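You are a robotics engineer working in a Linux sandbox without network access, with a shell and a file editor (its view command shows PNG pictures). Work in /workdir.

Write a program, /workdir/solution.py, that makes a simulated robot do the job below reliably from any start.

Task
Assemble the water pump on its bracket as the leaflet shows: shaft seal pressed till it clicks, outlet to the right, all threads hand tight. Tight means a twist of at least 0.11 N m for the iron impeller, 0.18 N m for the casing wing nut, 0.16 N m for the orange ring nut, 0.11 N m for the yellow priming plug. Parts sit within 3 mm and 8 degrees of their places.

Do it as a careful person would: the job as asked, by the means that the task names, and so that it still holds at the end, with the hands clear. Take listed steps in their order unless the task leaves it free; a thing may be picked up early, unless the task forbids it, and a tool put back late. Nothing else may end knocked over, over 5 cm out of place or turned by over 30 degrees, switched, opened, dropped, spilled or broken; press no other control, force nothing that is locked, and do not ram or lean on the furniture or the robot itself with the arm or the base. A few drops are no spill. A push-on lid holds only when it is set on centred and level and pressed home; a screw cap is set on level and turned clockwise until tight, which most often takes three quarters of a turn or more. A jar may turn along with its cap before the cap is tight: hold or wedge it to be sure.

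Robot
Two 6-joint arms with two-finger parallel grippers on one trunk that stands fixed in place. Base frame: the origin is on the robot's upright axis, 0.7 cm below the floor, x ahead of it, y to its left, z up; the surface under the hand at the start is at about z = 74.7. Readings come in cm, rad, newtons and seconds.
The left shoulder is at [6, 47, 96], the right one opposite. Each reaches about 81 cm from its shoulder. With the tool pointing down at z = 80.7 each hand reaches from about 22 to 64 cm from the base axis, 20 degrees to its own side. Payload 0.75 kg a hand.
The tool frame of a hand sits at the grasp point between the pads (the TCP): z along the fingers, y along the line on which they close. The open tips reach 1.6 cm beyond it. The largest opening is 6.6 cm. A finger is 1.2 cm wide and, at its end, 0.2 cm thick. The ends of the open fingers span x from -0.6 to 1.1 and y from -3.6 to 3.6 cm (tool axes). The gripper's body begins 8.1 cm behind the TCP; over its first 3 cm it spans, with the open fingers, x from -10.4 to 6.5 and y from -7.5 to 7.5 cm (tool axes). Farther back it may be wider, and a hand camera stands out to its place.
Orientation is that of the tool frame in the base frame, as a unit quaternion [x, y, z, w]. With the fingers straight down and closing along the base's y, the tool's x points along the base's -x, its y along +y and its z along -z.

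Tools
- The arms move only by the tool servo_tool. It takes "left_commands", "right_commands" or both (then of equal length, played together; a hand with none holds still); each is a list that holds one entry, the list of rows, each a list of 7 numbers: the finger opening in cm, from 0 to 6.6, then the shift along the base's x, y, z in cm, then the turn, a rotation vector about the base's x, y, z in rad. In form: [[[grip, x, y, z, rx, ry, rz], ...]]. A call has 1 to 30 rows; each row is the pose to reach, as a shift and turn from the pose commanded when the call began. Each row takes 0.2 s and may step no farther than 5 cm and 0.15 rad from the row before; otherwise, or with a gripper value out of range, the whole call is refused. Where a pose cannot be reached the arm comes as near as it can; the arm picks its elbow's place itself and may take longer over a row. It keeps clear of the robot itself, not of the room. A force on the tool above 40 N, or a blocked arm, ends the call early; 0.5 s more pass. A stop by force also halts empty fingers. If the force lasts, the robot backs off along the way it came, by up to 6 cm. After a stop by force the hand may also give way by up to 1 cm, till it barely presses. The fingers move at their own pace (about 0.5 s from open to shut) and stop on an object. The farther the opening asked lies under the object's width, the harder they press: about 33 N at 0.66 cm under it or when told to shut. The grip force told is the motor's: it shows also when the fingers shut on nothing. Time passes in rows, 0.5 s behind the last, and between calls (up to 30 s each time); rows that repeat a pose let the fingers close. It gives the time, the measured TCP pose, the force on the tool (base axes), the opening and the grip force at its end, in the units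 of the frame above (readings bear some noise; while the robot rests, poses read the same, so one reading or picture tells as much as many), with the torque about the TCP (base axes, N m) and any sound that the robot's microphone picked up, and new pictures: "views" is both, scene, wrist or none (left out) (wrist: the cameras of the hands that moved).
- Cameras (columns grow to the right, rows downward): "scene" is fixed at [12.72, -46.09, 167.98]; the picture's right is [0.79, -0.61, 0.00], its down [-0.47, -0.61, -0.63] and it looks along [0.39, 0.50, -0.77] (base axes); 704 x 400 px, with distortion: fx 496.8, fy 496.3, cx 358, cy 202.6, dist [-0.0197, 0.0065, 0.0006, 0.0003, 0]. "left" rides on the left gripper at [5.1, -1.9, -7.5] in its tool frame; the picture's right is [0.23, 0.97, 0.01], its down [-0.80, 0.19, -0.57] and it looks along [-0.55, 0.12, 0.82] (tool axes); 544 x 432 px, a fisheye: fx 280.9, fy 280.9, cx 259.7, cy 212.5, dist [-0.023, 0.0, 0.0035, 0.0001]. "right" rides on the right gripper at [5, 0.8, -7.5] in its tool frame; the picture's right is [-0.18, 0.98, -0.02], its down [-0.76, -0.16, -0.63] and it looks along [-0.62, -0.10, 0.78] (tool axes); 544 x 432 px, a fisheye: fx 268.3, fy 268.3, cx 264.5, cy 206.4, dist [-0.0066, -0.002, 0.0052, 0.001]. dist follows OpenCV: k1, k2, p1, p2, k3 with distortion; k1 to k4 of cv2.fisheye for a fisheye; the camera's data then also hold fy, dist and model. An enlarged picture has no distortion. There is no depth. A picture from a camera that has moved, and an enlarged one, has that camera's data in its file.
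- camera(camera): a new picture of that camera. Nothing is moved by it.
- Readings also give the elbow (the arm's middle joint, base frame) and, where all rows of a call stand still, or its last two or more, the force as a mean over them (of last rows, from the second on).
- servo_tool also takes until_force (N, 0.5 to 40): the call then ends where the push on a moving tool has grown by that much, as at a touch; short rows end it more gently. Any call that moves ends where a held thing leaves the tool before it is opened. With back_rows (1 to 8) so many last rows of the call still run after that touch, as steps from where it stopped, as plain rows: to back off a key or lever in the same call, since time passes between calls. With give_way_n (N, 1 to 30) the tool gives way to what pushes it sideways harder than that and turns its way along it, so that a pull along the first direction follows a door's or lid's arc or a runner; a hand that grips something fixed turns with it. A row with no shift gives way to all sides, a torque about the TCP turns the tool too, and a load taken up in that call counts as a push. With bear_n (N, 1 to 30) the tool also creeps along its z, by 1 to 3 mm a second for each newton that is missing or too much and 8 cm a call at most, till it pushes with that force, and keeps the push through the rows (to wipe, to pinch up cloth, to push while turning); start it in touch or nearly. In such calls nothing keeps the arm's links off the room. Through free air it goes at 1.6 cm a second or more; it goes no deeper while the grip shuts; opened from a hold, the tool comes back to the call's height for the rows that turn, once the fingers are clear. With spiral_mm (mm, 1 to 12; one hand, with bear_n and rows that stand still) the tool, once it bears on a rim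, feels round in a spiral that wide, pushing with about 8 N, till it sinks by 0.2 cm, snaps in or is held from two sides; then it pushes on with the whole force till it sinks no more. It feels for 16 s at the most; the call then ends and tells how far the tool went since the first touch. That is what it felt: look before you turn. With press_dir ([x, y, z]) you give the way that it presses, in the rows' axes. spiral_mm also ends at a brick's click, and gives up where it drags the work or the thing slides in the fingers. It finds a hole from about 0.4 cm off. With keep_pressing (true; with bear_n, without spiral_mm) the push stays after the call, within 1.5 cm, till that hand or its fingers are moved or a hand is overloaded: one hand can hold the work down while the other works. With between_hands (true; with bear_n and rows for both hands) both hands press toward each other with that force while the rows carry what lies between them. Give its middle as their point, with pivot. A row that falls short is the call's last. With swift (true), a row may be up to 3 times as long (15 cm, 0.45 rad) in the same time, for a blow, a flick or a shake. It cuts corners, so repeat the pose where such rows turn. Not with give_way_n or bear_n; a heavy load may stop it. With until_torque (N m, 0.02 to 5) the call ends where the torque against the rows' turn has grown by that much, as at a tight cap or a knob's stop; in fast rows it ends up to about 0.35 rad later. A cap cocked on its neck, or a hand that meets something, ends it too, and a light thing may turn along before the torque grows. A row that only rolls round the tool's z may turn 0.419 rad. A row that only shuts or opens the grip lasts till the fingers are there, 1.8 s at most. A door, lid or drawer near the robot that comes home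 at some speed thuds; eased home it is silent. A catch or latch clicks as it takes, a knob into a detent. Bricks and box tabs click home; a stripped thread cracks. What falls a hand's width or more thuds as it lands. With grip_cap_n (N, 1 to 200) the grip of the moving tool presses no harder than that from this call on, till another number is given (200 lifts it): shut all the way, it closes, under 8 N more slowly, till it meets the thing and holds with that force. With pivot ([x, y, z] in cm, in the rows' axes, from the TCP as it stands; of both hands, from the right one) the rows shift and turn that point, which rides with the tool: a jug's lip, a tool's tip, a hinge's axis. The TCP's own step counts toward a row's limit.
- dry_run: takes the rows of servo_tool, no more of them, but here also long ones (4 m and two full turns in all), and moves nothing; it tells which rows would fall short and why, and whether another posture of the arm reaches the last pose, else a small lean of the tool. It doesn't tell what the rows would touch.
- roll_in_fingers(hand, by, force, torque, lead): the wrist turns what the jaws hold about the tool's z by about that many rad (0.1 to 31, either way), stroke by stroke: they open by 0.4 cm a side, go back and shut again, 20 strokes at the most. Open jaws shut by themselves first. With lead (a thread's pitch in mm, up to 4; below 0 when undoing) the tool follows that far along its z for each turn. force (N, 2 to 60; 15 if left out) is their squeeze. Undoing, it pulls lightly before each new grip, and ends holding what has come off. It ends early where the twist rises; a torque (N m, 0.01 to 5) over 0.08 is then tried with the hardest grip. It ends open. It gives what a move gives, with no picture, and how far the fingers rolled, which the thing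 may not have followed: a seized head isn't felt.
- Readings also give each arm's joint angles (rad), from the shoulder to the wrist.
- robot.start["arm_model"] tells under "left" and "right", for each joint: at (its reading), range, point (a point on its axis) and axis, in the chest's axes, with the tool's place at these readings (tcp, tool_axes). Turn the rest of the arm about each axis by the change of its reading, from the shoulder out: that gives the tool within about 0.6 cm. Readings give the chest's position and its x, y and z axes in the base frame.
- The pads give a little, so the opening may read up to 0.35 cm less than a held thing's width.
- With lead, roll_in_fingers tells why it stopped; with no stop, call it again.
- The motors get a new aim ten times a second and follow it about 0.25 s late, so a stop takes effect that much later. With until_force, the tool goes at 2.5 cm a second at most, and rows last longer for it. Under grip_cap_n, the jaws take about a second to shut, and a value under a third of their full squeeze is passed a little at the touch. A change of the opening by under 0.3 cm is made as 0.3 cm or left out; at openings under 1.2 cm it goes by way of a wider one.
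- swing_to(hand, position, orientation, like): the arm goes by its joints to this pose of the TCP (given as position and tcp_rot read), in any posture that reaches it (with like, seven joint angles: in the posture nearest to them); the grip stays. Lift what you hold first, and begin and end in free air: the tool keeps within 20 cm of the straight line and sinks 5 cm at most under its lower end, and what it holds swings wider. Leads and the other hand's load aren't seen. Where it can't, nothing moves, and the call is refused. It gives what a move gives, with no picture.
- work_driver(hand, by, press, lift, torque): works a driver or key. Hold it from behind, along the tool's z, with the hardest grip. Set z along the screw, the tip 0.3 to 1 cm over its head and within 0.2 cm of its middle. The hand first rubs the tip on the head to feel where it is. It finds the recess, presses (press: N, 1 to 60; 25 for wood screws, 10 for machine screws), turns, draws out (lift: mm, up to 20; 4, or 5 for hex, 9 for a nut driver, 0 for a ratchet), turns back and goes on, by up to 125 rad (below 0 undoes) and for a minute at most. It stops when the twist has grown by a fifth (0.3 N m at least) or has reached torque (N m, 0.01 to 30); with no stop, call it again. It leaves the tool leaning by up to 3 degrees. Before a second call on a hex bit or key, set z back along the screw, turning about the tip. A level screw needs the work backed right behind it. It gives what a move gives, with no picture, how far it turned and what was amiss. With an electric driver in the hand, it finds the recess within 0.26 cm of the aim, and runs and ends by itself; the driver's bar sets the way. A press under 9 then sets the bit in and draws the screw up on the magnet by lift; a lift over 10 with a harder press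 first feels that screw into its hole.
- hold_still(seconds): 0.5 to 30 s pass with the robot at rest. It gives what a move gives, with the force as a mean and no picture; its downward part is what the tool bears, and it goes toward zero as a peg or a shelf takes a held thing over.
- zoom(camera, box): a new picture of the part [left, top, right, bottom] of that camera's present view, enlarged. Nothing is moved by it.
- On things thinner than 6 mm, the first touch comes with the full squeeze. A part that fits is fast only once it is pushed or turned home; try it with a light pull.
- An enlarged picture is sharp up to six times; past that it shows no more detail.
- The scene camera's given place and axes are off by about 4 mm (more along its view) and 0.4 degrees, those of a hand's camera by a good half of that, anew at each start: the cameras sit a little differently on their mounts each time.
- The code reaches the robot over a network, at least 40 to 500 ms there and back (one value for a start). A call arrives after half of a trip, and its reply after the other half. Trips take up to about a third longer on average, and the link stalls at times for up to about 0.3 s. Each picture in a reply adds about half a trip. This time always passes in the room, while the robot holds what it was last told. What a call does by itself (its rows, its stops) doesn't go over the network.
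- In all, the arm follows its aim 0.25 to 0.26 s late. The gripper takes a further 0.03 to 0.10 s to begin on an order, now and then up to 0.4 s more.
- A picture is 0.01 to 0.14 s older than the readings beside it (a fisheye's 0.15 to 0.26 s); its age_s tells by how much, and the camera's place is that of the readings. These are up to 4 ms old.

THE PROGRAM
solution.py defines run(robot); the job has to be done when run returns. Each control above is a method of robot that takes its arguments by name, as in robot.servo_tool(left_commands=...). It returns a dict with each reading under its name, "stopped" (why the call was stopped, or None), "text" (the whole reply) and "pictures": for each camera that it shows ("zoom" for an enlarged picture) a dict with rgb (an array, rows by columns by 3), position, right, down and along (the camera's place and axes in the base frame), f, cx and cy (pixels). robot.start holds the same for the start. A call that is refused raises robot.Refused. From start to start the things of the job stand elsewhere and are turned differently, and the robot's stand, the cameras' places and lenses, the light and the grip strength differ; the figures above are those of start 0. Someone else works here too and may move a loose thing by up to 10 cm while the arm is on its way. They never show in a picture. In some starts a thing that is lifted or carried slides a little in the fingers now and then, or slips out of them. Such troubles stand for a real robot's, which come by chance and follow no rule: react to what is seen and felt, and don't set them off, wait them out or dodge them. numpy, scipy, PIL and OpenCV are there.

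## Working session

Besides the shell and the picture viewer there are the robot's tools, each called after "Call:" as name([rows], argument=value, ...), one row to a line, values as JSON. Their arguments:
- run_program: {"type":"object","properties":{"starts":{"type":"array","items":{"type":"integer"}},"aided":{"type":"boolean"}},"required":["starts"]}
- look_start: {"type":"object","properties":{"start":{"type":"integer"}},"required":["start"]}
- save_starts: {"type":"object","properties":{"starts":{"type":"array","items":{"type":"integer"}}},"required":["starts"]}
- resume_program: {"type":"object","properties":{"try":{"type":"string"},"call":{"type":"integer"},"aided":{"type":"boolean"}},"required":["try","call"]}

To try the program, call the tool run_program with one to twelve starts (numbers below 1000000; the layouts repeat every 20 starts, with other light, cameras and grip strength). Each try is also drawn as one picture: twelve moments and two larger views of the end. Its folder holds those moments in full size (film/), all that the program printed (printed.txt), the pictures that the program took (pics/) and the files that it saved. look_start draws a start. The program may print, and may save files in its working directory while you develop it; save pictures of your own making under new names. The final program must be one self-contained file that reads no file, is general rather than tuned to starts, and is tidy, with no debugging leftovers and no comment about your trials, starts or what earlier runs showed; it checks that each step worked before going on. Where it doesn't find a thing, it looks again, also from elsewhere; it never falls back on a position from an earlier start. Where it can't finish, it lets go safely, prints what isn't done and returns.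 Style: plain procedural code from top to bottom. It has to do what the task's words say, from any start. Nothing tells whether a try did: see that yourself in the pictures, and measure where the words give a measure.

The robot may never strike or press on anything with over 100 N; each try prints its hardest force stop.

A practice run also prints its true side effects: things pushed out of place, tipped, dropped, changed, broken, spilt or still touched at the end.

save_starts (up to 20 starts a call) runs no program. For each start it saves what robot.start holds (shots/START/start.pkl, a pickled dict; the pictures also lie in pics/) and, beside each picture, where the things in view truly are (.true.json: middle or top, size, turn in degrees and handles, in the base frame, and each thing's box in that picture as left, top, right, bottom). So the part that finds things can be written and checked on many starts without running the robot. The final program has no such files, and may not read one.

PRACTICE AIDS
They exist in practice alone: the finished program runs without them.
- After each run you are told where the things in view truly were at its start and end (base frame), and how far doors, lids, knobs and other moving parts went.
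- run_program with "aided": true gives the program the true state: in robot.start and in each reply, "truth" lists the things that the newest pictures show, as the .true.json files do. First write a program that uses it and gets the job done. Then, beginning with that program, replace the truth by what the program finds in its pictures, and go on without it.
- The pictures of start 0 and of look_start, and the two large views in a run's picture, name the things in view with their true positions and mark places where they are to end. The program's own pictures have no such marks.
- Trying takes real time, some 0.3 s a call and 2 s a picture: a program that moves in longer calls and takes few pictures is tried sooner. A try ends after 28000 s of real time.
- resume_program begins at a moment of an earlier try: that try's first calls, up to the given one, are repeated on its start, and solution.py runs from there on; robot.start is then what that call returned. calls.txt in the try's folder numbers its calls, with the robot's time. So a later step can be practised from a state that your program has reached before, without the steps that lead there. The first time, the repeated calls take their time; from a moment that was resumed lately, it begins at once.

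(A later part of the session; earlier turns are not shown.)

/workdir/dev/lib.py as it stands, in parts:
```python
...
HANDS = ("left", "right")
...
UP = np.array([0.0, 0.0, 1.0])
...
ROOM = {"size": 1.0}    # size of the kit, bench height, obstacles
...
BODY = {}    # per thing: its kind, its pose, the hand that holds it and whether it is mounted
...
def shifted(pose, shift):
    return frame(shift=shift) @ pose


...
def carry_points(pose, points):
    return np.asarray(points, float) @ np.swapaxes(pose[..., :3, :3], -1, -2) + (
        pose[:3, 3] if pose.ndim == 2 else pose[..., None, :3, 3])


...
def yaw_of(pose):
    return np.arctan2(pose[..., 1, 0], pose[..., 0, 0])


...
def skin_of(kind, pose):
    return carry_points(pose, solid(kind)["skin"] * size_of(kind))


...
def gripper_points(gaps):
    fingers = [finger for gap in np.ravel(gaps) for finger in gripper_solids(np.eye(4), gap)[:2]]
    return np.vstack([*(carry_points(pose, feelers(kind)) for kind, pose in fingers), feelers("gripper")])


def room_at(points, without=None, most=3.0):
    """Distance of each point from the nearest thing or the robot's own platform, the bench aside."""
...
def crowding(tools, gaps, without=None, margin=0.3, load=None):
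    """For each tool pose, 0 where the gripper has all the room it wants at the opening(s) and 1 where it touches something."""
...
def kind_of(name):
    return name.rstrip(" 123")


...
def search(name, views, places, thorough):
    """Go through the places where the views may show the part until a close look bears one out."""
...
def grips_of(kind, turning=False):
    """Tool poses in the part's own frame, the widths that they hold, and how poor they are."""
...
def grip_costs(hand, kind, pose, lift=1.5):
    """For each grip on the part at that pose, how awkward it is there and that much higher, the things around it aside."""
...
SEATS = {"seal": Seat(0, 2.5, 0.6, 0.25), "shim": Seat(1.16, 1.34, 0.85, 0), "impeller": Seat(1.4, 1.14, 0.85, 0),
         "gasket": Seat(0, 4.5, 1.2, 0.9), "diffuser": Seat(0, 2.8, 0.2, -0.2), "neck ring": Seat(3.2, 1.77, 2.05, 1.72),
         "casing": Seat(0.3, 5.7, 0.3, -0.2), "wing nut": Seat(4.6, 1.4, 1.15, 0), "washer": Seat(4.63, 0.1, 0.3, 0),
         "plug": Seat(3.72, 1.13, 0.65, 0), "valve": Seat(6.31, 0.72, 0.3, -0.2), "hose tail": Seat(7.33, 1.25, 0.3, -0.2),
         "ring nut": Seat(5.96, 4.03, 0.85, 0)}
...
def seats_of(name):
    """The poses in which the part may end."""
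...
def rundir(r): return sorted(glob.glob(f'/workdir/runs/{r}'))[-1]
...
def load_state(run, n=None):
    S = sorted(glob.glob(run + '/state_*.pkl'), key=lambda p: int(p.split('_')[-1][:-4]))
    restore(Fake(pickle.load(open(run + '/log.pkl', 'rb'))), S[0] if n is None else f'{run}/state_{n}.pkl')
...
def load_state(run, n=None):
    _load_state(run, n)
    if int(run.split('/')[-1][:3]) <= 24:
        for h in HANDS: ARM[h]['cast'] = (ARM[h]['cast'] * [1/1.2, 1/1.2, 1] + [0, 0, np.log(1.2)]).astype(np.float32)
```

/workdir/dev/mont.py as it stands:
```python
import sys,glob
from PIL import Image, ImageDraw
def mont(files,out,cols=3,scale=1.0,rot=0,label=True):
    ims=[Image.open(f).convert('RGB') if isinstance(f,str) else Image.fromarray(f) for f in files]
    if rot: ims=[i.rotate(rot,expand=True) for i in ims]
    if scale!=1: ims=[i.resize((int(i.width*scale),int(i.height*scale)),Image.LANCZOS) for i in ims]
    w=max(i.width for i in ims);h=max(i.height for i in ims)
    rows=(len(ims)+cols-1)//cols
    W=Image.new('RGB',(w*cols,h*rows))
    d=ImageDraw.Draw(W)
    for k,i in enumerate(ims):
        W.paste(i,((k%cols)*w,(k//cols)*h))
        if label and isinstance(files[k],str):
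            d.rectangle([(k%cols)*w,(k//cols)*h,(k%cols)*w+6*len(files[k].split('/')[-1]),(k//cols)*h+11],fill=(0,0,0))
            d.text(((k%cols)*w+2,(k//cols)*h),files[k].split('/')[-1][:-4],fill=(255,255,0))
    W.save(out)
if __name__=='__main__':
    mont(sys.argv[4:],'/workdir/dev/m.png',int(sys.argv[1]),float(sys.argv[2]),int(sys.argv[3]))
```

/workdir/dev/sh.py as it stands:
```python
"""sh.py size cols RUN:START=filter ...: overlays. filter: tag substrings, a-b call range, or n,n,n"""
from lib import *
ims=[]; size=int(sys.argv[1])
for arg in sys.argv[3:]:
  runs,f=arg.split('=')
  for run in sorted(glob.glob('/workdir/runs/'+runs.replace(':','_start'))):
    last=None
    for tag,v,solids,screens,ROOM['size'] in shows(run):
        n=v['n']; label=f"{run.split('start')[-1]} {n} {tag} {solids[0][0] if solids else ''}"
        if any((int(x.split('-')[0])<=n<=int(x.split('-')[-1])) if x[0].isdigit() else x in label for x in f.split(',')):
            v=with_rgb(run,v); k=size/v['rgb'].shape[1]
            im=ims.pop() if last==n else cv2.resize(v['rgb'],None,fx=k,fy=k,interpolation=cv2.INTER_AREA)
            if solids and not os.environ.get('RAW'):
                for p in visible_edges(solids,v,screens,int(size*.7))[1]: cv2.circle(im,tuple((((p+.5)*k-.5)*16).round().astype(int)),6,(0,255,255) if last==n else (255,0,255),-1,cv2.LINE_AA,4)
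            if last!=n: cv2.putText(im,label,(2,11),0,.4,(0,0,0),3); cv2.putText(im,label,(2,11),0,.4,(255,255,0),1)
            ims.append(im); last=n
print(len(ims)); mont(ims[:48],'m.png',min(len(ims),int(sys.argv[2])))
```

```bash
cd /workdir/dev && cat > t_ins2.py <<'EOF'
import re,glob,sys
num=lambda s:[float(x) for x in re.findall(r'-?\d+\.?\d*',s)]
for run in sorted(sum((glob.glob(f'/workdir/runs/{r}_start*') for r in sys.argv[2:]),[])):
    L=[re.match(r'\[(\d+) c\d+\] (.*)',l) for l in open(run+'/out.txt')]; L=[(int(m[1]),m[2]) for m in L if m]+[(0,'STATE end')]
    cur=None
    for i,(n,t) in enumerate(L):
        if t.startswith('STATE'):
            if cur and len(cur)>2: print(*cur)
            cur=[run.split('start')[-1],f'{n} {t[6:].replace("wing nut ","w").replace(" mount","")}'] if re.search(sys.argv[1],t) else None; tw=0; plan=''
        if not cur: continue
        if t.startswith('plan'): plan=re.sub(r'array|np.float64|[\[\]\(\),\']|True|checks.*|ight|eft|\.(?=\D)','',t[t.find('('):]).replace('  ',' ')
        if t.startswith('gap'): cur.append('<'+plan+'g'+t.split()[1]+'>')
        if t.startswith('wiggle'): v=num(t); cur.append(f'~{v[6]-v[3]:.0f}')
        if t.startswith('down') and L[i+1][1].startswith('watch') and 'off' in L[i+1][1]:
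            o=num(L[i+1][1].split('off')[1]); tl=(o[0]**2+o[1]**2)**.5; cur.append(f'h{o[5]:.0f}'+(f't{tl:.0f}' if tl>3 else ''))
        if t.startswith('aligned'): cur.append('/')
        if t.startswith('INSERTED'): cur.append('OK')
        if t.startswith('SETBACK'): cur.append('!'+t[-22:])
        if t.startswith('twist'): tw+=1
        if t.startswith('SEATED') and tw: cur.append(f'strokes {tw}')
EOF
python3 t_ins2.py . 027
```

```text
223 191 casing <r 58 57 3.9 5.94 g3.89> / h-3
223 249 w1 trial <r 11 11 0.2 0.27 g0.16> / h13t5 h9t4 h5 OK / h12 h7 h7 OK / h9t3 h9 h6 OK / h10 h8 h5 OK
223 384 w2 trial <r 10 11 1.2 0.43 g1.13> / h10 h9 h7 OK / ~1 h12t12 / ~4 h12t4 ~1 h12 / ~0 h15t6 / ~2 h14 / ~6 h13 h10t7 OK / ~0 h16 / ~0 h16 ~-0 h16 / h13t10 / ~0 h18t5 / ~3 h15 ~0 ! turned in the fingers
223 739 w3 trial <r 11 11 2.8 0.83 g2.69> / h12 h7 h6 OK / ~2 h12t9 / h12t7 / h8 h8 h6 OK / ~4 h8t7 OK / h11t5 h12t7 / h12 h11 OK
223 944 w1 <r 11 11 1.2 0.34 g1.15> / h8 h8 h6 strokes 25
223 1225 w2 <l False 36 38 2.7 8.78 g2.67>
223 1261 w2 <r 12 11 1.2 0.38 g1.08> / h9t4 h10t5 h5
223 1325 w3 <l False 29 44 2.7 11.09 g0.00> ! missed the wing nut 3
223 1380 w3 <r 47 52 2.7 10.52 g2.65> / h11 h7 !ot seen in the fingers
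226 195 casing <l 57 57 4.0 6.09 g4.00> / h-3
226 264 w1 trial <l 34 34 0.3 3.75 g0.16> / h12 h9 h8 OK / h10 h8 h8 OK / h12 h9 h8 OK / h12 h8 h8 OK
226 408 w2 trial <r 29 29 1.2 1.77 g1.22> / h15 ~5 h5 h5 OK / ~1 h15t22 / ~-0 h15t5 / ~0 !ot seen in the fingers
226 538 w3 trial <r 25 25 1.3 23.17 g0.16> ! missed the wing nut 3
226 592 w1 <l 41 57 2.8 7.65 g2.78> / h11 h9 h2t22 ! turned in the fingers !s now the measured one
226 639 w1 strokes 29
226 982 w2 <r 16 17 1.2 0.91 g1.18> / h11 h9 h7
226 1028 w3 <r 6 6 0.3 27.21 g0.16> ! missed the wing nut 3
226 1045 w3 <r 34 34 0.3 5.11 g0.16> / h10 h8 h7
231 197 casing <l 11 11 4.1 0.30 g4.06> / h-2
231 264 w1 trial <l 5 6 0.3 0.07 g0.19> / h13 h9 h9 OK / h12 h10 h8 OK / h10 h10 h10 OK / h10 h10 h10 OK
231 394 w2 trial <r False 0 0 1.2 3.26 g1.22> <l 6 6 1.2 0.15 g1.18> / h11 h9 h9 OK / h11 h9 h9 OK / h11 h10 h10 OK / ~-0 h15 / ~4 h14 ~-0 h14 / h12 h8t6 h8t5 OK
231 628 w3 trial <r False 1 0 2.9 4.13 g2.85> <l 6 6 2.9 0.57 g2.85> / h10 h10 h10 OK / h12 h9 h9 OK / h11 h10 h9 OK / h11 h10 h10 OK
231 822 w1 <l 12 11 1.2 0.66 g1.12> / h12 h10 h10 strokes 27
231 1104 w2 <r False 2 2 1.2 34.02 g1.18>
231 1141 w2 <r False 2 2 1.2 33.97 g1.09>
231 1178 w2 <r False 2 2 1.2 33.98 g1.15>
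231 1210 w2 <l False 25 25 1.2 34.59 g1.18>
231 1237 w2 <r False 3 3 1.2 34.62 g1.15>
231 1272 w3 <l 6 6 1.2 0.32 g1.18> / h12 h9 h9
232 196 casing <l 28 29 3.9 1.14 g3.87> / h-1
232 258 w1 trial <l 18 17 0.2 1.18 g0.16> / h11 h9 h8 OK / h12 h8 h8 OK / h12 h8 h8 OK / h11 h9 h8 OK
232 396 w2 trial <r False 0 0 1.2 4.37 g1.12> <l 23 23 1.2 1.25 g1.12> / h14 h6 h8 OK / h10 h7 h8 OK / h14 ~6 h8 h8 OK / h11 h6 h8 OK
232 582 w3 trial <r 34 34 2.7 5.58 g2.56> / h9 h8 h0 OK / h11 h8 h-0 OK / h9 h9 h-0 / h-3t10 !ot seen in the fingers
232 714 w1 <l 17 17 1.2 0.58 g1.09> / h12 h8 h8 strokes 26
232 982 w2 !reaches the wing nut 2
232 988 w2 !reaches the wing nut 2
232 993 w2 !reaches the wing nut 2
232 998 w2 !reaches the wing nut 2
232 1003 w2 !reaches the wing nut 2
232 1008 w3 <r 12 11 1.2 0.34 g1.09> / h11 h7 h7
234 209 casing <l False 52 52 4.1 36.00 g4.10>
234 247 casing <l False 0 0 4.1 33.17 g4.14>
234 285 casing <l False 0 0 4.1 33.19 g4.14>
234 328 casing <l False 6 6 4.1 33.30 g4.10>
234 363 casing <l False 11 11 4.1 33.33 g4.14>
234 395 w1 trial <r 35 34 0.3 11.68 g0.19> / ~0 h14 / ~0 h14 / ~-0 h14 / ~-0 h15 / ~-0 h14 ~-1 h15 / ~-0 h16t3 / ~0 h16 ~0 h14 / ~-1 h15 / ~0 h16t3 / h14 ~0 h14 / ~-0 h16 / ~0 h16 !g nut 1 does not go on
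234 675 w2 trial <r 40 40 1.2 5.92 g1.12> / ~4 h8 h9 h7 OK / ~0 h14 / h9 h9 h6 OK / ~0 h13t18 / ~0 h14 / ~1 h15t3 h6 h6 OK / ~-0 h14 / ~0 h14 / ~8 h5 h5 h5 OK
234 952 w3 trial <r 35 34 2.9 3.63 g2.87> / h12 h8 h6 OK / h12 h9 h6 OK / h12 h8 h6 OK / h10 h9 h6 OK
234 1105 w1 <r 34 34 1.2 2.50 g1.23> / ~4 h10t9 strokes 23
234 1425 w2 <r 17 17 1.2 0.89 g1.20> / h11 h7 h6
234 1476 w3 <r 6 6 1.2 0.15 g1.22> / h11 h10 h6
235 193 casing <l 28 29 3.9 1.14 g3.89> / h-2
235 260 w1 trial <r False 23 23 0.2 8.30 g0.16> <l 23 23 0.2 1.31 g0.16> / h11 h7 h7 OK / h11 h8 h7 OK / h11 h7 h7 OK / h11 h7 h7 OK
235 433 w2 trial <r False 0 0 1.2 3.90 g1.13> <l 18 17 1.2 0.84 g1.08> / h8t6 h11t6 h8t10 OK / ~1 h17t8 / ~-0 ! turned in the fingers
235 576 w3 trial <l 19 19 2.7 4.44 g2.69> / h11 h7 h7 OK / h10 h7 h7 OK / h10 h8 h7 OK / h10 h7 h7 OK
235 714 w1 <l 17 17 1.2 0.94 g1.08> / h7t5 h7t5 h5t6 strokes 28
235 995 w2 <l 37 40 1.2 5.10 g1.08> / h9 h9 h5
235 1047 w3 <r False 3 3 2.7 13.77 g2.67>
235 1090 w3 <r 42 57 2.7 7.69 g2.67> !s now the measured one
235 1139 w3 <l 29 29 0.2 3.01 g0.16> / h10 h7 h5
236 191 casing <l False 52 52 4.0 8.03 g3.94>
236 237 casing <r 29 29 4.0 1.04 g3.94> / h-1
236 286 w1 trial <r 35 34 0.2 4.50 g0.15> / h9 h9 h6 OK / h9t5 h8t5 h7 OK / h8 h9 h6 OK / h12 h11t12 / h8t5 h9t5 h6 OK
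236 465 w2 trial <r 23 23 1.2 2.22 g1.18> / h10 h9 h6 OK / h10 h9 h7 OK !ot seen in the fingers !ut 2 is not to be seen
236 718 w3 trial <r 53 52 1.2 40.95 g0.15> / ~2 h9t15 ! turned in the fingers
236 775 w1 <l False 13 13 1.2 34.13 g1.12>
236 804 w1 <l False 2 2 1.2 33.96 g1.08>
236 845 w1 <l False 3 3 1.2 33.98 g1.08>
236 881 w1 <l False 3 3 1.2 34.22 g1.15>
236 916 w1 <l False 3 3 1.2 35.12 g1.18> !ut 2 is not to be seen !ut 2 is not to be seen !ut 2 is not to be seen !ut 2 is not to be seen !ut 2 is not to be seen
238 210 casing <l False 17 17 4.0 3.72 g3.96>
238 247 casing <r 12 11 4.0 0.39 g3.96> / h-3
238 305 w1 trial <r 28 29 0.2 3.52 g0.18> / h15 h6 h8 OK / h13 h5 h8 OK / h12t4 h7t7 h8t6 OK / h12 h9 h4 OK
238 446 w2 trial <r 24 23 1.2 2.83 g1.15> / h12 ~-0 h13 / h9 h5 h6 OK / h12 h8 h6 OK / h12 ~-0 h13 / h10 h6 h6 OK / ~0 h14 / ~0 h14 / h12 ~-0 h13t5 / h9 h5 h6 OK
238 691 w3 trial <r 29 29 2.8 1.74 g2.77> / h12t4 h6 h6 OK / h13t10 / h10 h6 h5 OK / h8t8 OK / ~1 h12t9 / !ot seen in the fingers
238 850 w1 <r False 2 2 1.2 34.14 g1.15>
238 880 w1 <r False 3 3 1.2 33.96 g1.15>
238 916 w1 ! 1 is not where it was
238 952 w1 <r False 2 2 1.2 33.99 g1.07>
238 984 w1 <r False 2 2 2.8 35.77 g1.07>
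238 1014 w2 <r 17 17 1.2 0.56 g1.15> / ~4 h10 h6 h7
238 1069 w3 <r 0 0 1.2 0.12 g1.15> / h11 h8 h7
239 204 casing <l False 40 40 4.0 6.00 g3.99>
239 246 casing <r 12 11 4.0 0.26 g3.98> / h-3
239 302 w1 trial ! 1 is not where it was
239 342 w2 trial <r 18 17 1.2 1.09 g1.15> / ~6 h8 h8 h8 OK / h13 ~1 h12t5 / h9 h8 h6 OK / ~-0 h12 ~0 h12 / ~-0 h13t3 / ~8 h6 h6 h6 OK / h12 ~1 h12t11 / ~0 h14 / ~0 h13 ~6 h8t3 h6 OK
239 574 w3 trial <r 42 57 2.8 7.79 g2.75> / h10 h7 !ot seen in the fingers !s now the measured one
239 622 w1 <r 41 40 0.3 22.53 g0.16> ! missed the wing nut 1
239 643 w1 <r 18 17 0.3 65.96 g0.16> ! missed the wing nut 1
239 662 w1 <r 41 40 0.3 102.41 g0.16> !ot seen in the fingers
239 724 w1 <r 17 17 2.9 1.95 g2.77> / ! turned in the fingers
239 794 w1 <r 31 69 2.8 9.13 g2.75> / h19t37 / ~21 ! turned in the fingers !s now the measured one
239 869 w2 !reaches the wing nut 2
239 874 w2 !reaches the wing nut 2
239 879 w2 !reaches the wing nut 2
239 884 w2 !reaches the wing nut 2
239 889 w2 !reaches the wing nut 2
239 894 w3 ! 3 is not where it was
239 901 w3 <r 17 17 1.2 1.61 g1.15> !s now the measured one
239 952 w3 <l False 11 11 1.2 3.26 g1.15>
239 981 w3 <r 0 0 0.3 0.05 g0.16> / h10 h8 h8
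```

```bash
cd /workdir/dev && cat src/35_find.py
```

```text
# ---------------------------------------------------------------- finding things on the bench

CELL = 0.15
MAP_X, MAP_Y = 18 + CELL * np.arange(468), -66 + CELL * np.arange(852)


# per kind: its colour as tone() gives it, its circles as radius and height, and the tilts at which it can lie (degrees)
LOOKS = {
    "bracket": ((0, 0, 0), [(5.5, 3.2), (4.2, 3.5)], [], 0.5),
    "casing": ((-0.3, 0.38, -0.37), [(4.9, 3.7), (1.58, 6.73)], [30, 100, 150], 0.55),
    "diffuser": ((0.01, -0.02, 0.22), [(4.1, 3.1), (1.19, 4.97)], [20, 90, 147], 0.5),
    "gasket": ((0.05, -0.06, -0.55), [(4.6, 0.2), (5.2, 0.2)], [8], 0.55),
    "impeller": ((0.02, 0.02, -0.47), [(3.35, 0.3), (0.88, 2.5)], [15, 155], 0.57),
    "ring nut": ((0.27, -0.29, -0.05), [(2.55, 2), (1.27, 2.1)], [180, 15, 90], 0.55),
    "neck ring": ((0.38, -0.08, -0.27), [(1.6, 0.55), (2.22, 0.55)], [15], 0.6),
    "hose tail": ((-0.01, 0.04, -0.16), [(1.97, 0.3), (0.85, 4.38), (1.15, 4.3)], [180, 20, 100], 0.6),
    "valve": ((0.05, -0.05, -0.67), [(1.98, 1), (0.75, 2.2)], [180, 20, 50, 135], 0.6),
    "washer": ((-0.18, -0.26, 0.08), [(0.68, 0.2), (1.1, 0.2)], [25], 0.6),
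    "seal": ((0.05, -0.03, -0.68), [(1.22, 1.16), (0.62, 1.16)], [180, 25, 90], 0.58),
    "plug": ((0.12, -0.51, -0.02), [(1.1, 1.1)], [90, 63, 120, 180], 0.4),
    "shim": ((0.11, -0.34, 0), [(1.115, 0.15), (0.615, 0.15)], [25], 0.56),
    "wing nut": ((0.09, -0.2, -0.42), [(0.6, 0.8), (0.315, 0.87)], [180, 36, 98], 0.43),
}


def tone(view, rgb):
    """Red and blue against green, and brightness, as logarithms and against the colour of the bracket."""
    paler = rgb + np.float32(8) + np.float32(0.2) * rgb.max(-1, keepdims=True, initial=0)
    return np.log(paler) @ np.float32([[1, 0, 0], [-1, -1, 1], [0, 1, 0]]) - ARM[view["camera"]]["cast"]


def laid_flat(view):
    """The picture laid onto the bench and weighted: its edges' direction (two channels) and strength, its tone, and 1."""
    if "flat" in view:
        return view["flat"]
    ground = np.stack(np.broadcast_arrays(MAP_X[1::3, None], MAP_Y[1::3], ROOM["bench"]), -1)
    eye = view["pose"][:3, 3]
    free = in_sight(ground.reshape(-1, 3) + unit(eye - ground).reshape(-1, 3) * 1.8, eye, assembly()).reshape(ground.shape[:2])
    coarse = np.dstack([project(view, ground), free * np.clip(2.5 * unit(eye - ground)[..., 2] - 1.05, 0, 1)])
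    columns, rows, steep = cv2.split(cv2.resize(coarse.astype(np.float32), None, fx=3, fy=3))
    flat, colour = (cv2.remap(image, columns, rows, cv2.INTER_LINEAR, borderMode=cv2.BORDER_REPLICATE)
                    for image in (softened(dict(view)), tone(view, view["rgb"])))
    dx, dy = cv2.Scharr(flat, -1, 0, 1) / 32, cv2.Scharr(flat, -1, 1, 0) / 32
    even, odd = (cv2.transform(term, np.ones((1, 3))) for term in (dx * dx - dy * dy, 2 * dx * dy))
    power = np.hypot(even, odd) + 0.05 ** 2
    weight = 100 * cv2.remap(ARM[view["camera"]]["clear"], columns, rows, cv2.INTER_NEAREST) * steep
    channels = cv2.merge([even / power, odd / power, 1 - 0.05 ** 2 / power, *cv2.split(colour), np.ones_like(power)])
    left, top, width, height = cv2.boundingRect((weight > 0).astype(np.uint8))
    flat = np.clip(np.round(channels * weight[..., None]), -127, 127)[top:top + height + 1, left:left + width + 1]
    return view.setdefault("flat", (flat.astype(np.int8), (left, top)))


def layer_of(views, height):
    """The mean of the views' channels, each moved to where it shows things of that height over the bench."""
    total = np.zeros((len(MAP_X), len(MAP_Y), 7), np.int16)
    for view in views:
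        channels, corner = laid_flat(view)
        eye = view["pose"][:3, 3] - [MAP_X[0], MAP_Y[0], ROOM["bench"]]
        share = height / eye[2]
        if share < 0.7:
            warp = np.c_[np.eye(2) * (1 - share), np.multiply(corner, 1 - share) + share * eye[1::-1] / CELL]
            total += cv2.warpAffine(channels.astype(np.int16), warp, total.shape[1::-1])
    return np.moveaxis(total / (total[..., 6:] + np.float32(20)), 2, 0).astype(np.float16)


def smoothed(channel, width):
    return cv2.GaussianBlur(channel.astype(np.float32), (0, 0), width / CELL)


def roundness(layer, radius):
    """For each cell, how well the layer's edges run round it at that radius."""
    reach = int(1.1 * radius / CELL) + 3
    x, y = np.mgrid[-reach:reach + 1, -reach:reach + 1] * CELL
    band = np.exp(-0.5 * ((np.hypot(x, y) - radius) / (0.07 + 0.015 * radius)) ** 2)
    return np.maximum(0, sum(cv2.filter2D(channel.astype(np.float32), -1, band * wave(2 * np.arctan2(y, x)) / band.sum())
                             for channel, wave in zip(layer, (np.cos, np.sin))))


def lumpiness(layer, radius):
    """For each cell, how many more edges of mixed directions the layer has within that radius than farther out."""
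    inner, outer = (smoothed(layer[2], width) - np.hypot(smoothed(layer[0], width), smoothed(layer[1], width))
                    for width in (0.5 * radius, 1.2 * radius))
    return np.maximum(0, inner - outer)


def colour_misfit(kind, tones, near=False):
    """How far the tones are from the kind's own, which shows deeper in some lights, and darker close under the hand."""
    colour = np.float32(LOOKS[kind][0]) - np.float32([0, 0, near / 3])
    spread = np.float32([0.05, 0.1 if kind in ("shim", "wing nut") else 0.07, 0.2 + 0.1 * near]) + 0.15 * abs(colour)
    hue = (colour / spread)[:2]
    depth = np.clip((tones / spread)[..., :2] @ hue / (hue @ hue + 1e-6), 0.85, 1.7 + near / 2)
    misfits = ((tones - colour * depth[..., None] ** np.float32([1, 1, 0])) / spread) ** 2
    return misfits[..., :2].sum(-1) / depth + misfits[..., 2]


def likely_places(kind, layer_at, upright, count):
    """Where the middle of a thing of the kind may be, the likeliest place first."""
    circles, shape = np.multiply(LOOKS[kind][1], ROOM["size"]), solid(kind)
    feet = np.array([0] if kind == "bracket" else [0, 0.5, 1, 1.75])
    radius = norm(shape["high"] - shape["low"]) / 3
    if upright:
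        scores = [np.prod([roundness(layer_at(round(4 * (foot + z))), r) for r, z in circles], 0) ** (1 / len(circles))
                  for foot in feet]
    else:
        scores = [lumpiness(layer_at(round(4 * (foot + 0.6 * radius))), radius) for foot in feet[:3]]
    match = np.exp(-0.5 * colour_misfit(kind, np.dstack(layer_at(round(4 * circles[0, 1]) + 1)[3:6])))
    best = np.max(scores, 0) * (0.05 + smoothed(match, radius / 2)) ** (0.3 if upright else 0.8)
    cells = np.argwhere(best == ndimage.maximum_filter(best, 15))
    return [np.array([MAP_X[i], MAP_Y[j], ROOM["bench"] + feet[np.argmax([score[i, j] for score in scores])] + shape["high"][2] / 2])
            for i, j in cells[np.argsort(-best[tuple(cells.T)])[:count]]]


def views_of(point, radius, views, count=5):
    """Cuttings around the point from the views that show it best, the best one last."""
    chosen = []
    for view in views:
        column, row = project(view, point).astype(int)
        offset = view["pose"][:3, 3] - point
        if in_picture(view, point) and ARM[view["camera"]]["clear"][row, column]:
            half = int(1.3 * radius * view["f"] / norm(offset)) + 16
            left, top = max(column - half, 0), max(row - half, 0)
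            cutting = dict(view, rgb=view["rgb"][top:row + half, left:column + half], cx=view["cx"] - left, cy=view["cy"] - top)
            free = radius > 4 or in_sight(point[None], view["pose"][:3, 3], assembly())[0]
            chosen.append((free + offset[2] / norm(offset) ** 2.5, cutting))
    return [cutting for _, cutting in sorted(chosen, key=itemgetter(0))[-count:]]


def tones_at(points, views, solids):
    """The tones that the views show at those of the points which the solids leave in sight."""
    samples = [np.zeros((1, 3), np.float32)]
    for view in views:
        shown = points[in_picture(view, points)]
        shown = shown[in_sight(shown, view["pose"][:3, 3], [*solids, *hands_in(view)])]
        columns, rows = project(view, shown).round().astype(int).T
        samples.append(tone(view, view["rgb"][rows, columns]))
    return np.vstack(samples)


def colour_of(kind, pose, views, screens=()):
    """The median tone that the views show on the solid."""
    return np.median(tones_at(skin_of(kind, pose), views, [(kind, pose), *screens]), axis=0)


def outlet_shown(pose, views, screens):
    """How many more points are blue than not where a casing at that pose has its outlet."""
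    outlet = skin_of("casing", pose)[solid("casing")["skin"][:, 1] < -5.5]
    return np.sign(tones_at(outlet, views, [("casing", pose), *screens]) @ [-1, 1, 0] - 0.35).sum()


def ways_to_lie(kind, tilts, middle):
    """Poses with those tilts, in every direction that makes a difference, around the middle."""
    winged = kind in ("wing nut", "plug")
    turns = np.arange(0, np.pi, np.pi / 8) if winged else np.arange(0, 2 * np.pi, np.pi / 15) if kind == "casing" else [0]
    poses = np.vstack([
        spin(1, np.radians(tilt)) @ spin(2, turns) if tilt % 180 == 0 else
        (spin(2, np.arange(12) * np.pi / 6)[:, None] @ spin(1, np.radians(tilt)) @ spin(2, turns[::4])).reshape(-1, 4, 4)
        for tilt in tilts])
    return frame(shift=middle) @ poses @ frame(shift=-middle_of(kind, np.eye(4)))


def recognise(kind, guesses, views, reach, screens, turn=0.2, tries=2):
    """The best pose near the guesses, and how much better than a doubtful likeness the thing there is (in shape and colour)."""
    pose, support = locate(kind, guesses, views, reach, turn, screens, tries)
    if kind == "casing":    # its three lugs fit a third of a turn off as well
        thirds = pose @ spin(2, ALL_ROUND[::8])
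        pose = thirds[np.argmax(np.add([outlet_shown(third, views, screens) for third in thirds], [25, 0, 0]))]
    near = views[0].get("model") != "fisheye"
    misfit = colour_misfit(kind, colour_of(kind, pose, views, screens * near), near)
    return pose, support - LOOKS[kind][3] - 0.01 * min(misfit, 15)


def raised_edges(views):
    """Points on edges above the bench: each view's edges take the height at which the other views agree most."""
    rays = []
    for number, view in enumerate(views):
        channels, corner = laid_flat(view)
        cells = np.argwhere((channels[..., 6] > 30) & (channels[..., 2] > 0.55 * channels[..., 6]))[::2]
        eye, ground = view["pose"][:3, 3] - [MAP_X[0], MAP_Y[0], ROOM["bench"]], cells + corner[::-1]
        direction = unit(channels[tuple(cells.T)][:, :2].astype(float))
        rays.append(np.c_[ground, (eye[:2] / CELL - ground) / eye[2], direction, np.full(len(cells), number)].astype(np.float32))
    ground, slope, direction, number = np.split(np.vstack(rays), [2, 4, 6], axis=1)
    best, heights = np.full(len(ground), 0.25), np.zeros((len(ground), 1))
    for height in np.arange(0, 12, 0.35, dtype=np.float32):
        rows, columns = np.round(ground + height * slope).astype(int).T
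        even, odd, share = layer_of(views, height)[[0, 1, 6]][:, rows, columns].astype(np.float32)
        seen = 0.2 * share / (1.001 - share)
        score = ((even * direction[:, 0] + odd * direction[:, 1]) * (seen + 0.2) - 0.8) / (seen + 0.5) * (1 - 0.015 * height)
        heights[score > best] = height
        best = np.maximum(best, score)
    voxel = np.array([0.45, 0.45, 0.7])
    cells = np.round(np.c_[(ground + heights * slope) * CELL, heights + 0.1] / voxel)
    cells, votes = np.unique(np.unique(np.c_[cells, number][cells[:, 2] > 0], axis=0)[:, :3], axis=0, return_counts=True)
    return cells[votes >= 3] * voxel + [MAP_X[0], MAP_Y[0], ROOM["bench"] - 0.2]


def map_obstacles():
    """Keep what stands on the bench and is no part of the kit, as columns of points."""
    bench, points = ROOM["bench"], ROOM["edges"]
    for kind, pose in standing():
        points = points[distance_to(kind, pose, points) > (1.5 if kind in ("bracket", "casing") else 0.9)]
    points = points[KDTree(points).query(points, 4)[0][:, -1] < 1.2]
    tall = ROOM["spots"][ROOM["spots"][:, 2] > bench + 10]
    tall = tall[KDTree(tall).query(tall, 3)[0][:, -1] < 6]
    points = np.vstack([points, *(tall + 2 * step for step in np.vstack([np.eye(3), -np.eye(3)]))])
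    points = np.vstack([points[points[:, 2] > bench + drop] - drop * UP for drop in np.arange(0.5, 10, 0.7)])
    ROOM["obstacles"] = KDTree(points[norm((points - BODY["bracket"]["pose"][:3, 3])[:, :2], axis=1) > 7.5])
```

```bash
cd /workdir/dev && cat > t.py <<'EOF'
from lib import *
import lib
for r,n,name in (('234',285,'casing'),('231',1141,'wing nut 2'),('236',804,'wing nut 1'),('238',880,'wing nut 1')):
    load_state(rundir('027_start'+r),n); grips_of.cache_clear()
    seat=seats_of(name)[0]; B=BODY['bracket']['pose'][:3,3]
    print(r,name,'seat',seat[:3,3],'bench',ROOM['bench'],'yaw',np.degrees(yaw_of(seat)))
    print('  near',[(k,(b['pose'][:3,3]-B).round(1).tolist()) for k,b in BODY.items() if norm(b['pose'][:2,3]-B[:2])<10 and not b['mounted']])
    O=ROOM['obstacles'].data; m=(norm(O[:,:2]-seat[:2,3],axis=1)<12)&(O[:,2]>ROOM['bench']+5); print('  obst',m.sum(),(O[m]-seat[:3,3])[::max(1,m.sum()//12)].round(1).tolist())
EOF
python3 t.py
```

```text
234 casing seat [50.79 -6.76 78.3 ] bench 74.57958987330899 yaw -12.37286441098765
  near [('plug', [-6.3, -4.3, -1.8])]
  obst 0 []
231 wing nut 2 seat [53.34  5.16 82.67] bench 74.55683100380503 yaw 1.1830041031021052
  near [('impeller', [6.0, -4.8, -2.3]), ('plug', [5.3, 2.8, -1.9])]
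  obst 0 []
236 wing nut 1 seat [53.24 -5.04 83.22] bench 75.40374175843874 yaw 0.9277462682381309
  near [('valve', [4.3, -6.6, -2.7])]
  obst 1 [[3.0, 5.6, -2.2]]
238 wing nut 1 seat [51.18 -2.67 81.85] bench 73.95478041151311 yaw -13.066078256668893
  near []
  obst 11 [[-0.3, 4.2, -0.9], [-0.3, 4.6, -1.6], [-0.3, 4.6, -0.9], [0.1, 4.2, -0.9], [-0.3, 4.2, -1.6], [-0.3, 4.6, -2.3], [-0.3, 4.6, -1.6], [0.1, 4.2, -1.6], [-0.3, 4.2, -2.3], [-0.3, 4.6, -2.3], [0.1, 4.2, -2.3]]
```

```bash
cd /workdir/dev && cat > t.py <<'EOF'
from lib import *
import lib
for r,n,name in (('234',285,'casing'),('231',1141,'wing nut 2'),('236',804,'wing nut 1'),('238',880,'wing nut 1')):
    load_state(rundir('027_start'+r),n); grips_of.cache_clear(); kind=kind_of(name)
    print(r,name,[(k,(b['pose'][:3,3]-BODY['bracket']['pose'][:3,3]).round(1).tolist(),b['mounted'],b['hand']) for k,b in BODY.items() if 'wing' in k or b['pose'][2,3]>ROOM['bench']+3])
    tools,widths,prices=grips_of(kind)
    for hand in HANDS:
        C=np.array([grip_costs(hand,kind,s,SEATS[kind].entry+.7) for s in seats_of(name)])+prices
        if C.min()==np.inf: print(' ',hand,'inf'); continue
        for flat in np.argsort(C,axis=None)[[0,5,20]]:
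            i,g=np.unravel_index(flat,C.shape); T=shifted(seats_of(name)[i]@tools[g],0.7*SEATS[kind].down*UP)
            P=carry_points(T,gripper_points(widths[g]+np.array([0,.8]))); room=room_at(P,name); j=room.argmin()
            print(' ',hand,C[i,g].round(2),'crowd',crowding(shifted(T,np.outer([0,1.2,2.5],UP)),widths[g]+np.array([0,.8]),name),'room',room[j].round(2),P[j],ROOM['obstacles'].query(P[j])[0])
EOF
python3 t.py; ./lg 027:234 'plan|SETB' 200-400; ./lg 027:231 'plan|SETB' 1100-1200
```

```text
234 casing [('bracket', [0.0, 0.0, 0.0], True, None), ('wing nut 1', [0.7, 12.0, -3.2], False, None), ('wing nut 2', [15.5, -4.0, -3.4], False, None), ('wing nut 3', [-14.2, -18.0, -2.3], False, None)]
  left 3.33 crowd [1.26 0.74 0.72] room -0.2 [45.09 -8.49 83.84] 9.673944093172883
  left 3.71 crowd [0.9  0.14 0.  ] room 0.27 [52.18 -1.31 84.29] 7.56456949608537
  left 5.22 crowd [0.12 0.   0.  ] room 1.09 [51.33 -1.36 85.31] 8.763963537903775
  right 0.24 crowd [0. 0. 0.] room 2.5 [53.05 -9.49 85.61] 13.318190789637626
  right 0.26 crowd [0. 0. 0.] room 2.89 [50.41 -3.39 85.54] 10.406622176250366
  right 0.47 crowd [0. 0. 0.] room 1.49 [ 54.21 -10.27  85.8 ] 12.696634566994103
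231 wing nut 2 [('bracket', [0.0, 0.0, 0.0], True, None), ('casing', [0.0, 0.0, 0.3], True, None), ('wing nut 1', [-0.1, 5.9, 4.7], True, None), ('wing nut 3', [-13.2, -11.1, -3.3], False, None), ('wing nut 2', [-19.1, -16.9, -1.8], False, None)]
  left 0.41 crowd [0.16 0.   0.  ] room 0.31 [52.94  4.7  83.77] 7.632024358190662
  left 0.41 crowd [0.16 0.   0.  ] room 0.32 [52.98  4.67 83.77] 7.6220181886699505
  left 0.5 crowd [0.16 0.   0.  ] room 0.31 [53.87  5.44 83.77] 7.37151784541249
  right 1.72 crowd [0. 0. 0.] room 0.77 [52.81  4.78 84.69] 8.516595318100288
  right 1.8 crowd [0. 0. 0.] room 1.15 [54.63  4.51 83.81] 7.250609153363301
  right 1.94 crowd [0.2 0.  0. ] room 0.31 [52.8   5.42 83.67] 7.6346206153280445
236 wing nut 1 [('bracket', [0.0, 0.0, 0.0], True, None), ('casing', [0.0, 0.0, 0.3], True, None), ('wing nut 3', [-24.3, -4.2, -3.2], False, None), ('wing nut 1', [-10.8, 19.8, -1.6], False, None)]
  left 1.75 crowd [0. 0. 0.] room 0.76 [52.89 -4.54 85.21] 7.059294234499051
  left 1.77 crowd [0. 0. 0.] room 1.12 [52.59 -6.29 84.32] 7.62920574226879
  left 1.9 crowd [0.22 0.   0.  ] room 0.3 [52.75 -5.36 84.21] 6.862660829795231
  right 0.42 crowd [0.18 0.   0.  ] room 0.3 [52.88 -4.58 84.31] 6.393912941520605
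  right 0.43 crowd [0.18 0.   0.  ] room 0.3 [53.61 -5.5  84.31] 6.805826063706953
  right 0.5 crowd [0.17 0.   0.  ] room 0.31 [53.52 -5.55 84.31] 6.862023974578135
238 wing nut 1 [('bracket', [0.0, 0.0, 0.0], True, None), ('seal', [19.3, -18.9, 0.4], False, None), ('casing', [0.0, 0.0, 0.3], True, None), ('wing nut 2', [-21.2, 9.1, -3.2], False, None), ('wing nut 3', [-14.9, 5.4, -3.2], False, None), ('wing nut 1', [-19.3, -3.9, -1.7], False, None)]
  left 1.05 crowd [0.2 0.  0. ] room 0.31 [50.69 -3.   82.84] 4.881265722929726
  left 1.06 crowd [0.2 0.  0. ] room 0.31 [51.6  -2.25 82.84] 4.207185894416303
  left 1.15 crowd [0.21 0.   0.  ] room 0.31 [51.43 -2.13 82.84] 4.092058026187669
  right 0.41 crowd [0.17 0.   0.  ] room 0.31 [51.63 -3.05 82.94] 4.971545536749046
  right 0.41 crowd [0.19 0.   0.  ] room 0.3 [51.6  -3.08 82.94] 5.00398192289312
  right 0.5 crowd [0.18 0.   0.  ] room 0.31 [50.94 -2.13 82.94] 4.137694430842015
== 027_start234
209 plan casing .00 ('left', False, ([52., 52.]), (4.1)) 36.00 
247 plan casing .00 ('left', False, ([., 0]), (4.1)) 33.17 
285 plan casing .00 ('left', False, ([., 0]), (4.1)) 33.19 
328 plan casing .00 ('left', False, ([6., 6.]), (4.1)) 33.30 
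363 plan casing .00 ('left', False, ([11., 11.]), (4.1)) 33.33 
395 plan wing nut 1 .00 ('right', True, ([35., 34.]), (.3)) 11.68 
== 027_start231
1104 plan wing nut 2 .00 ('right', False, ([2., 2.]), (1.2)) 33.97 
1104 plan wing nut 2 .25 ('right', False, ([2., 2.]), (1.2)) 33.96 
1104 plan wing nut 2 -.25 ('right', False, ([2., 2.]), (1.2)) 33.98 
1104 plan wing nut 2 .55 ('right', False, ([2., 2.]), (1.2)) 33.95 
1104 plan wing nut 2 -.55 ('right', False, ([2., 2.]), (1.2)) 34.02 
1141 plan wing nut 2 .00 ('right', False, ([2., 2.]), (1.2)) 33.95 
1141 plan wing nut 2 .25 ('right', False, ([2., 2.]), (1.2)) 33.95 
1141 plan wing nut 2 -.25 ('right', False, ([2., 2.]), (1.2)) 33.96 
1141 plan wing nut 2 .55 ('right', False, ([2., 2.]), (1.2)) 33.95 
1141 plan wing nut 2 -.55 ('right', False, ([2., 2.]), (1.2)) 33.97 
1178 plan wing nut 2 .00 ('right', False, ([2., 2.]), (1.2)) 34.10 
1178 plan wing nut 2 .25 ('right', False, ([2., 2.]), (1.2)) 34.56 
1178 plan wing nut 2 -.25 ('right', False, ([2., 2.]), (1.2)) 33.98 
1178 plan wing nut 2 .55 ('left', False, ([14., 14.]), (1.2)) 34.50 
1178 plan wing nut 2 -.55 ('right', False, ([2., 2.]), (1.2)) 33.98 
```

```bash
cd /workdir/dev && cat > t.py <<'EOF'
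from lib import *
import lib
for r,n,name in (('232',982,'wing nut 2'),('239',869,'wing nut 2'),('223',1325,'wing nut 3'),('223',1225,'wing nut 2'),('235',1047,'wing nut 3'),('235',1090,'wing nut 3'),('239',574,'wing nut 3'),('239',622,'wing nut 1')):
    load_state(rundir('027_start'+r),n); grips_of.cache_clear(); kind=kind_of(name); P=BODY[name]['pose']
    print(r,n,P[:3,3]-UP*ROOM['bench'], 'axis elev',np.degrees(np.arcsin(P[2,:3])).round(1), 'lowest',(skin_of('wing nut',P)[:,2].min()-ROOM['bench']).round(2), 'room',room_at(P[None,:3,3],name),[ (grip_costs(h,kind,P)<np.inf).sum() for h in HANDS])
EOF
python3 t.py; ./lg 027:239 'STATE|SETB|inspect|sight|!!|plan|gap ' 195-345 140;  ./lg 027:239 'STATE|SETB|inspect|sight|!!|gap |watch|down' 574-870 150
```

```text
232 982 [ 34.05 -14.56   0.97] axis elev [ -2.1  66.8 -23.1] lowest 0.19 room [3.] [np.int64(0), np.int64(0)]
239 869 [28.04 -4.73  1.1 ] axis elev [  0.5  58.5 -31.5] lowest 0.26 room [3.] [np.int64(0), np.int64(0)]
223 1325 [35.85 -5.77  0.8 ] axis elev [13.8 74.  -7.9] lowest 0.13 room [0.85] [np.int64(9), np.int64(7)]
223 1225 [33.56 15.9   0.84] axis elev [-14.9  72.6  -8.9] lowest 0.17 room [3.] [np.int64(18), np.int64(2)]
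235 1047 [ 28.94 -10.87   0.68] axis elev [-13.2  74.1  -8.6] lowest 0.01 room [3.] [np.int64(0), np.int64(29)]
235 1090 [33.12 -6.93  0.9 ] axis elev [-14.3  73.2  -8.7] lowest 0.22 room [3.] [np.int64(5), np.int64(22)]
239 574 [ 45.93 -18.72   0.91] axis elev [-14.5  72.6  -9.5] lowest 0.21 room [0.91] [np.int64(0), np.int64(22)]
239 622 [ 19.15 -21.13   0.08] axis elev [-0.5  0.7 89.2] lowest 0.07 room [-0.35] [np.int64(40), np.int64(565)]
== 027_start239
197 inspect wing nut 3 [52.13 47.97 1.14] tilt 3.05 -.25
200 inspect wing nut 3 [53.87 53.03 1.2 ] tilt 3.70 -.18
204 inspect wing nut 3 [45.93 -18.72 .91] tilt 99.47 .18
204 STATE casing mount
204 plan casing .00 ('left', False, ([40., 40]), (4.0)) 6.00 
207 sight casing [.04 .31 .18 .54 -.1 -2.04] .12
216 sight casing [-.1 -.06 .03 -.22 .08 1.63] .11
228 gap 3.99 4.00 33.50
246 inspect casing [30.73 -4.81 .13] tilt .25 .13
246 STATE casing mount
246 plan casing .00 ('right', True, ([12., 11.]), (4.0)) .26 
249 sight casing [-.02 .1 -.36 -.01 .78 -3.43] .12
256 sight casing [.03 .12 .13 -.48 -.69 2.4 ] .11
263 gap 3.98 4.00 32.60
302 STATE wing nut 1 trial
302 plan wing nut 1 .00 ('right', True, ([23., 23.]), (.3)) 3.04 
304 sight wing nut 1 [.7 .12 .16 -3.49 .87 -3.29] .20
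313 sight wing nut 1 [1.18 7.12 -65.01 1.11 -2.22 1.6 ] -.38
313 SETBACK the wing nut 1 is not where it was
318 inspect wing nut 1 [24.11 -20.09 -.34] tilt 1.75 -.43
321 inspect wing nut 1 [25.02 -20.29 -.21] tilt 3.18 -.45
342 inspect wing nut 1 [19.15 -21.13 .08] tilt .84 .16
342 STATE wing nut 2 trial
342 plan wing nut 2 .00 ('right', True, ([18., 17.]), (1.2)) 1.09 
344 sight wing nut 2 [.67 -1.05 .03 .6 -.72 -2.7 ] .14
== 027_start239
574 inspect wing nut 2 [28.04 -4.73 1.1 ] tilt 121.46 .14
574 STATE wing nut 3 trial
577 sight wing nut 3 [.25 -.5 -.46 .9 -.4 -4.98] .21
582 sight wing nut 3 [-.11 -.58 -.09 .33 .5 2.43] .18
587 gap 2.75 2.80 32.60
590 watch [.7 .5 -.8 -1. -.9 -.1] .16 -.00
593 watch [.2 .4 0 .3 .1 -.4] .17 sway [-.4 -1.3 0 ] off [.1 0 -.2 .7 -.7 29.3]
596 watch [0 -.1 -.1 0 0 -.1] .17 sway [-1.9 -1. -1.3] off [0 .1 -.3 1.8 -1.4 18.7]
608 down [-.3 .5 -10.5] [.2, -1.5, 3.3] ([49.4, -5.3, 82.8], -97.0, 0)
609 watch [-.3 -.5 -.1 -.1 0 0 ] .18 sway [-1.7 -1. -.9] off [-.3 .7 -.3 0 -.5 10.1]
611 down [-.3 .2 -7.4] [-.4, -1.6, 4.2] ([49.5, -5.3, 82.5], -98.0, 0)
612 watch [-.5 2.9 -.2 0 0 .9] .19 sway [-1.1 -.7 -.8] off [-.6 -2.6 -.5 .4 -.6 6.8]
614 down [6. .7 -2.4] [-21.3, -12.5, 13.8] ([49.5, -5.3, 82.5], 178.0, 0)
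615 watch [25.7 24.5 -10.4 1.6 -.2 3.2] -.32 .07
615 SETBACK the wing nut is not seen in the fingers
617 !! (right hand): F 40 N 
617 SETBACK the right arm has not got to its goal: (right hand): F 40 N 
622 inspect wing nut 3 [50.09 -4.8 8.59] tilt .77 .21
622 STATE wing nut 1 mount
624 sight wing nut 1 [-.56 .33 -.28 -.61 -.04 -2.58] .14
630 sight wing nut 1 [.27 -1.08 -1.48 1.28 .05 2.56] .12
638 gap .16 .75 32.90
638 SETBACK the fingers have missed the wing nut 1
643 inspect wing nut 1 [19.06 -21.09 .13] tilt .87 .15
643 STATE wing nut 1 mount
645 sight wing nut 1 [.42 -.92 .12 .46 -1.53 -4.72] .18
651 sight wing nut 1 [-.93 .63 .22 -.66 .09 3.96] .14
657 gap .16 .75 33.60
657 SETBACK the fingers have missed the wing nut 1
662 inspect wing nut 1 [19.04 -21.19 .09] tilt .85 .13
662 STATE wing nut 1 mount
664 sight wing nut 1 [-.29 -.83 -.17 -.04 -1.31 -.91] .17
672 sight wing nut 1 [-.06 .27 .41 .85 -.12 .56] .10
685 gap .16 .25 33.50
687 watch [-1.7 -1.9 .2 -1.6 1.9 .2] .11 .13
689 watch [4.4 46.3 6.8 8.4 -3.9 17.2] .01 .69
689 SETBACK the wing nut is not seen in the fingers
699 inspect wing nut 1 [35.71 -2.49 1.48] tilt 6.85 -.37
702 inspect wing nut 1 [36.23 -1.87 1.38] tilt 6.33 -.36
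724 inspect wing nut 1 [34.64 -2.82 .12] tilt .14 .21
724 STATE wing nut 1 mount
727 sight wing nut 1 [-.45 .35 .31 -.2 -.75 -3.03] .20
733 sight wing nut 1 [-.28 -.2 -.05 -.14 -.41 2.37] .18
739 gap 2.77 2.85 33.20
741 watch [-.3 .4 -.1 .1 -.5 -.1] .18 -.01
743 watch [.1 -.1 .1 -.2 -.1 .4] .18 sway [-.7 .5 -.2] off [-.3 -.2 .1 2.2 -.4 27.5]
747 watch [-.1 0 -.1 0 .1 -.1] .16 sway [-1.6 -.3 -.8] off [.1 .1 -.1 1.4 .8 21.6]
755 SETBACK the wing nut 1 has turned in the fingers
769 inspect wing nut 1 [36.98 -2.2 -.42] tilt 2.55 -.44
772 inspect wing nut 1 [36.94 -2.31 -.56] tilt 3.09 -.46
794 inspect wing nut 1 [32.67 -6.35 .84] tilt 99.05 .20
794 STATE wing nut 1 mount
797 sight wing nut 1 [-.03 -.96 .02 .47 .04 -3.8 ] .21
803 sight wing nut 1 [.2 -.07 .44 .18 .56 2.41] .20
810 gap 2.75 2.80 33.10
812 watch [-.6 -.1 .5 -.4 -.1 .6] .18 .03
815 watch [0 .4 .2 .2 0 -.3] .17 sway [-.8 -.2 -.3] off [-.5 .5 -.2 -1.2 -1.8 24.8]
819 watch [-.1 -2.2 -.4 -.2 .1 -.3] .18 sway [-.9 -.4 -.4] off [.1 1.6 .1 .5 1.1 21.1]
835 down [-.3 0 -11.9] [4.0, 4.6, 1.4] ([49.5, -5.3, 82.5], -167.0, 0)
836 watch [1.1 36.3 -3.3 7.2 -.2 -2.2] -.02 sway [0 -.2 0 ] off [-4.9 -36.6 1.7 -.3 0 19. ]
848 watch [.5 1.3 1. .3 .1 -.4] -.02 sway [-.7 -1.2 -.3] off [3.9 -2.1 1.4 2.3 1.2 21.7]
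859 !! (right hand): F 41 N 
859 SETBACK the wing nut 1 has turned in the fingers
861 !! (right hand): the held thing left the tool
861 SETBACK the right arm has not got to its goal: (right hand): the held thing left the tool
866 inspect wing nut 1 [49.24 -5.52 8.41] tilt 3.63 -.37
869 inspect wing nut 1 [49.3 -5.54 8.15] tilt 8.07 -.38
869 STATE wing nut 2 mount
869 SETBACK no grip reaches the wing nut 2
```

```bash
cd /workdir/dev && ./lg '027:*' 'REGRIP|!!' '' 130; cat > t_rg.py <<'EOF'
import re,glob,sys,numpy as np
np.set_printoptions(precision=2,suppress=True)
num=lambda s:[float(x) for x in re.findall(r'-?\d+\.?\d*',s)]
A=[];T=[]
for run in sorted(glob.glob(f'/workdir/runs/{sys.argv[1]}_start*')):
    for l in open(run+'/out.txt'):
        if '] regrip' in l: A.append(num(l.split('regrip')[1]))
        if '] twist' in l: T.append(num(l.split('twist')[1]))
A=np.array(A); T=np.array(T); print(len(A)); print(np.percentile(A[:,:6],[0,5,50,95,100],axis=0)); print(np.percentile(T,[0,5,50,95,100],axis=0))
EOF
python3 t_rg.py 027; python3 sh.py 330 4 027:234=415-470,watch 027:236=310-330,watch 027:239=687-689
```

```text
== 027_start223
1028 REGRIP failed .18 1.16 [.48 0 -5.06]
1220 !! (right hand): the torque grew by the amount asked
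1348 !! (left hand): the held thing left the tool
1421 !! (right hand): the held thing left the tool
== 027_start226
634 !! (left hand): F 40 N 
== 027_start231
535 !! (left hand): F 40 N 
== 027_start232
618 !! (right hand): F 40 N 
977 !! (left hand): the torque grew by the amount asked
== 027_start234
1187 !! (left hand): the held thing left the tool
== 027_start235
566 !! (left hand): F 45 N 
1108 !! heard: thud | (right hand): the held thing left the tool
== 027_start236
535 !! (right hand): the held thing left the tool
== 027_start239
617 !! (right hand): F 40 N 
159
[[-1.5  -1.2  -5.41 -2.15 -1.52 -5.06]
 [-0.88 -0.85 -1.5  -0.59 -0.94 -1.68]
 [ 0.22  0.02 -0.12  0.41 -0.17  0.22]
 [ 0.96  0.92  1.55  1.07  0.52  2.2 ]
 [ 1.23  1.95  2.75  1.61  1.02  3.11]]
[[ 80.     0.    -1.2   -0.6   -0.9   -5.6   -2.6   -2.   -14.4   -0.27
    0.92   0.  ]
 [ 85.     0.    -0.7   -0.41  -0.1   -0.9   -1.5   -1.    -7.42   0.02
    0.99   0.56]
 [103.    17.    -0.2    0.     0.4    0.3   -0.1    1.3    2.35   0.1
    1.09   1.06]
 [178.    34.9    0.3    1.02   1.71   1.2    1.1    3.86   8.88   0.25
    2.72   2.69]
 [178.    46.     1.     4.    91.6    2.4    3.5    9.6   17.3    1.14
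    2.82   2.82]]
155
```

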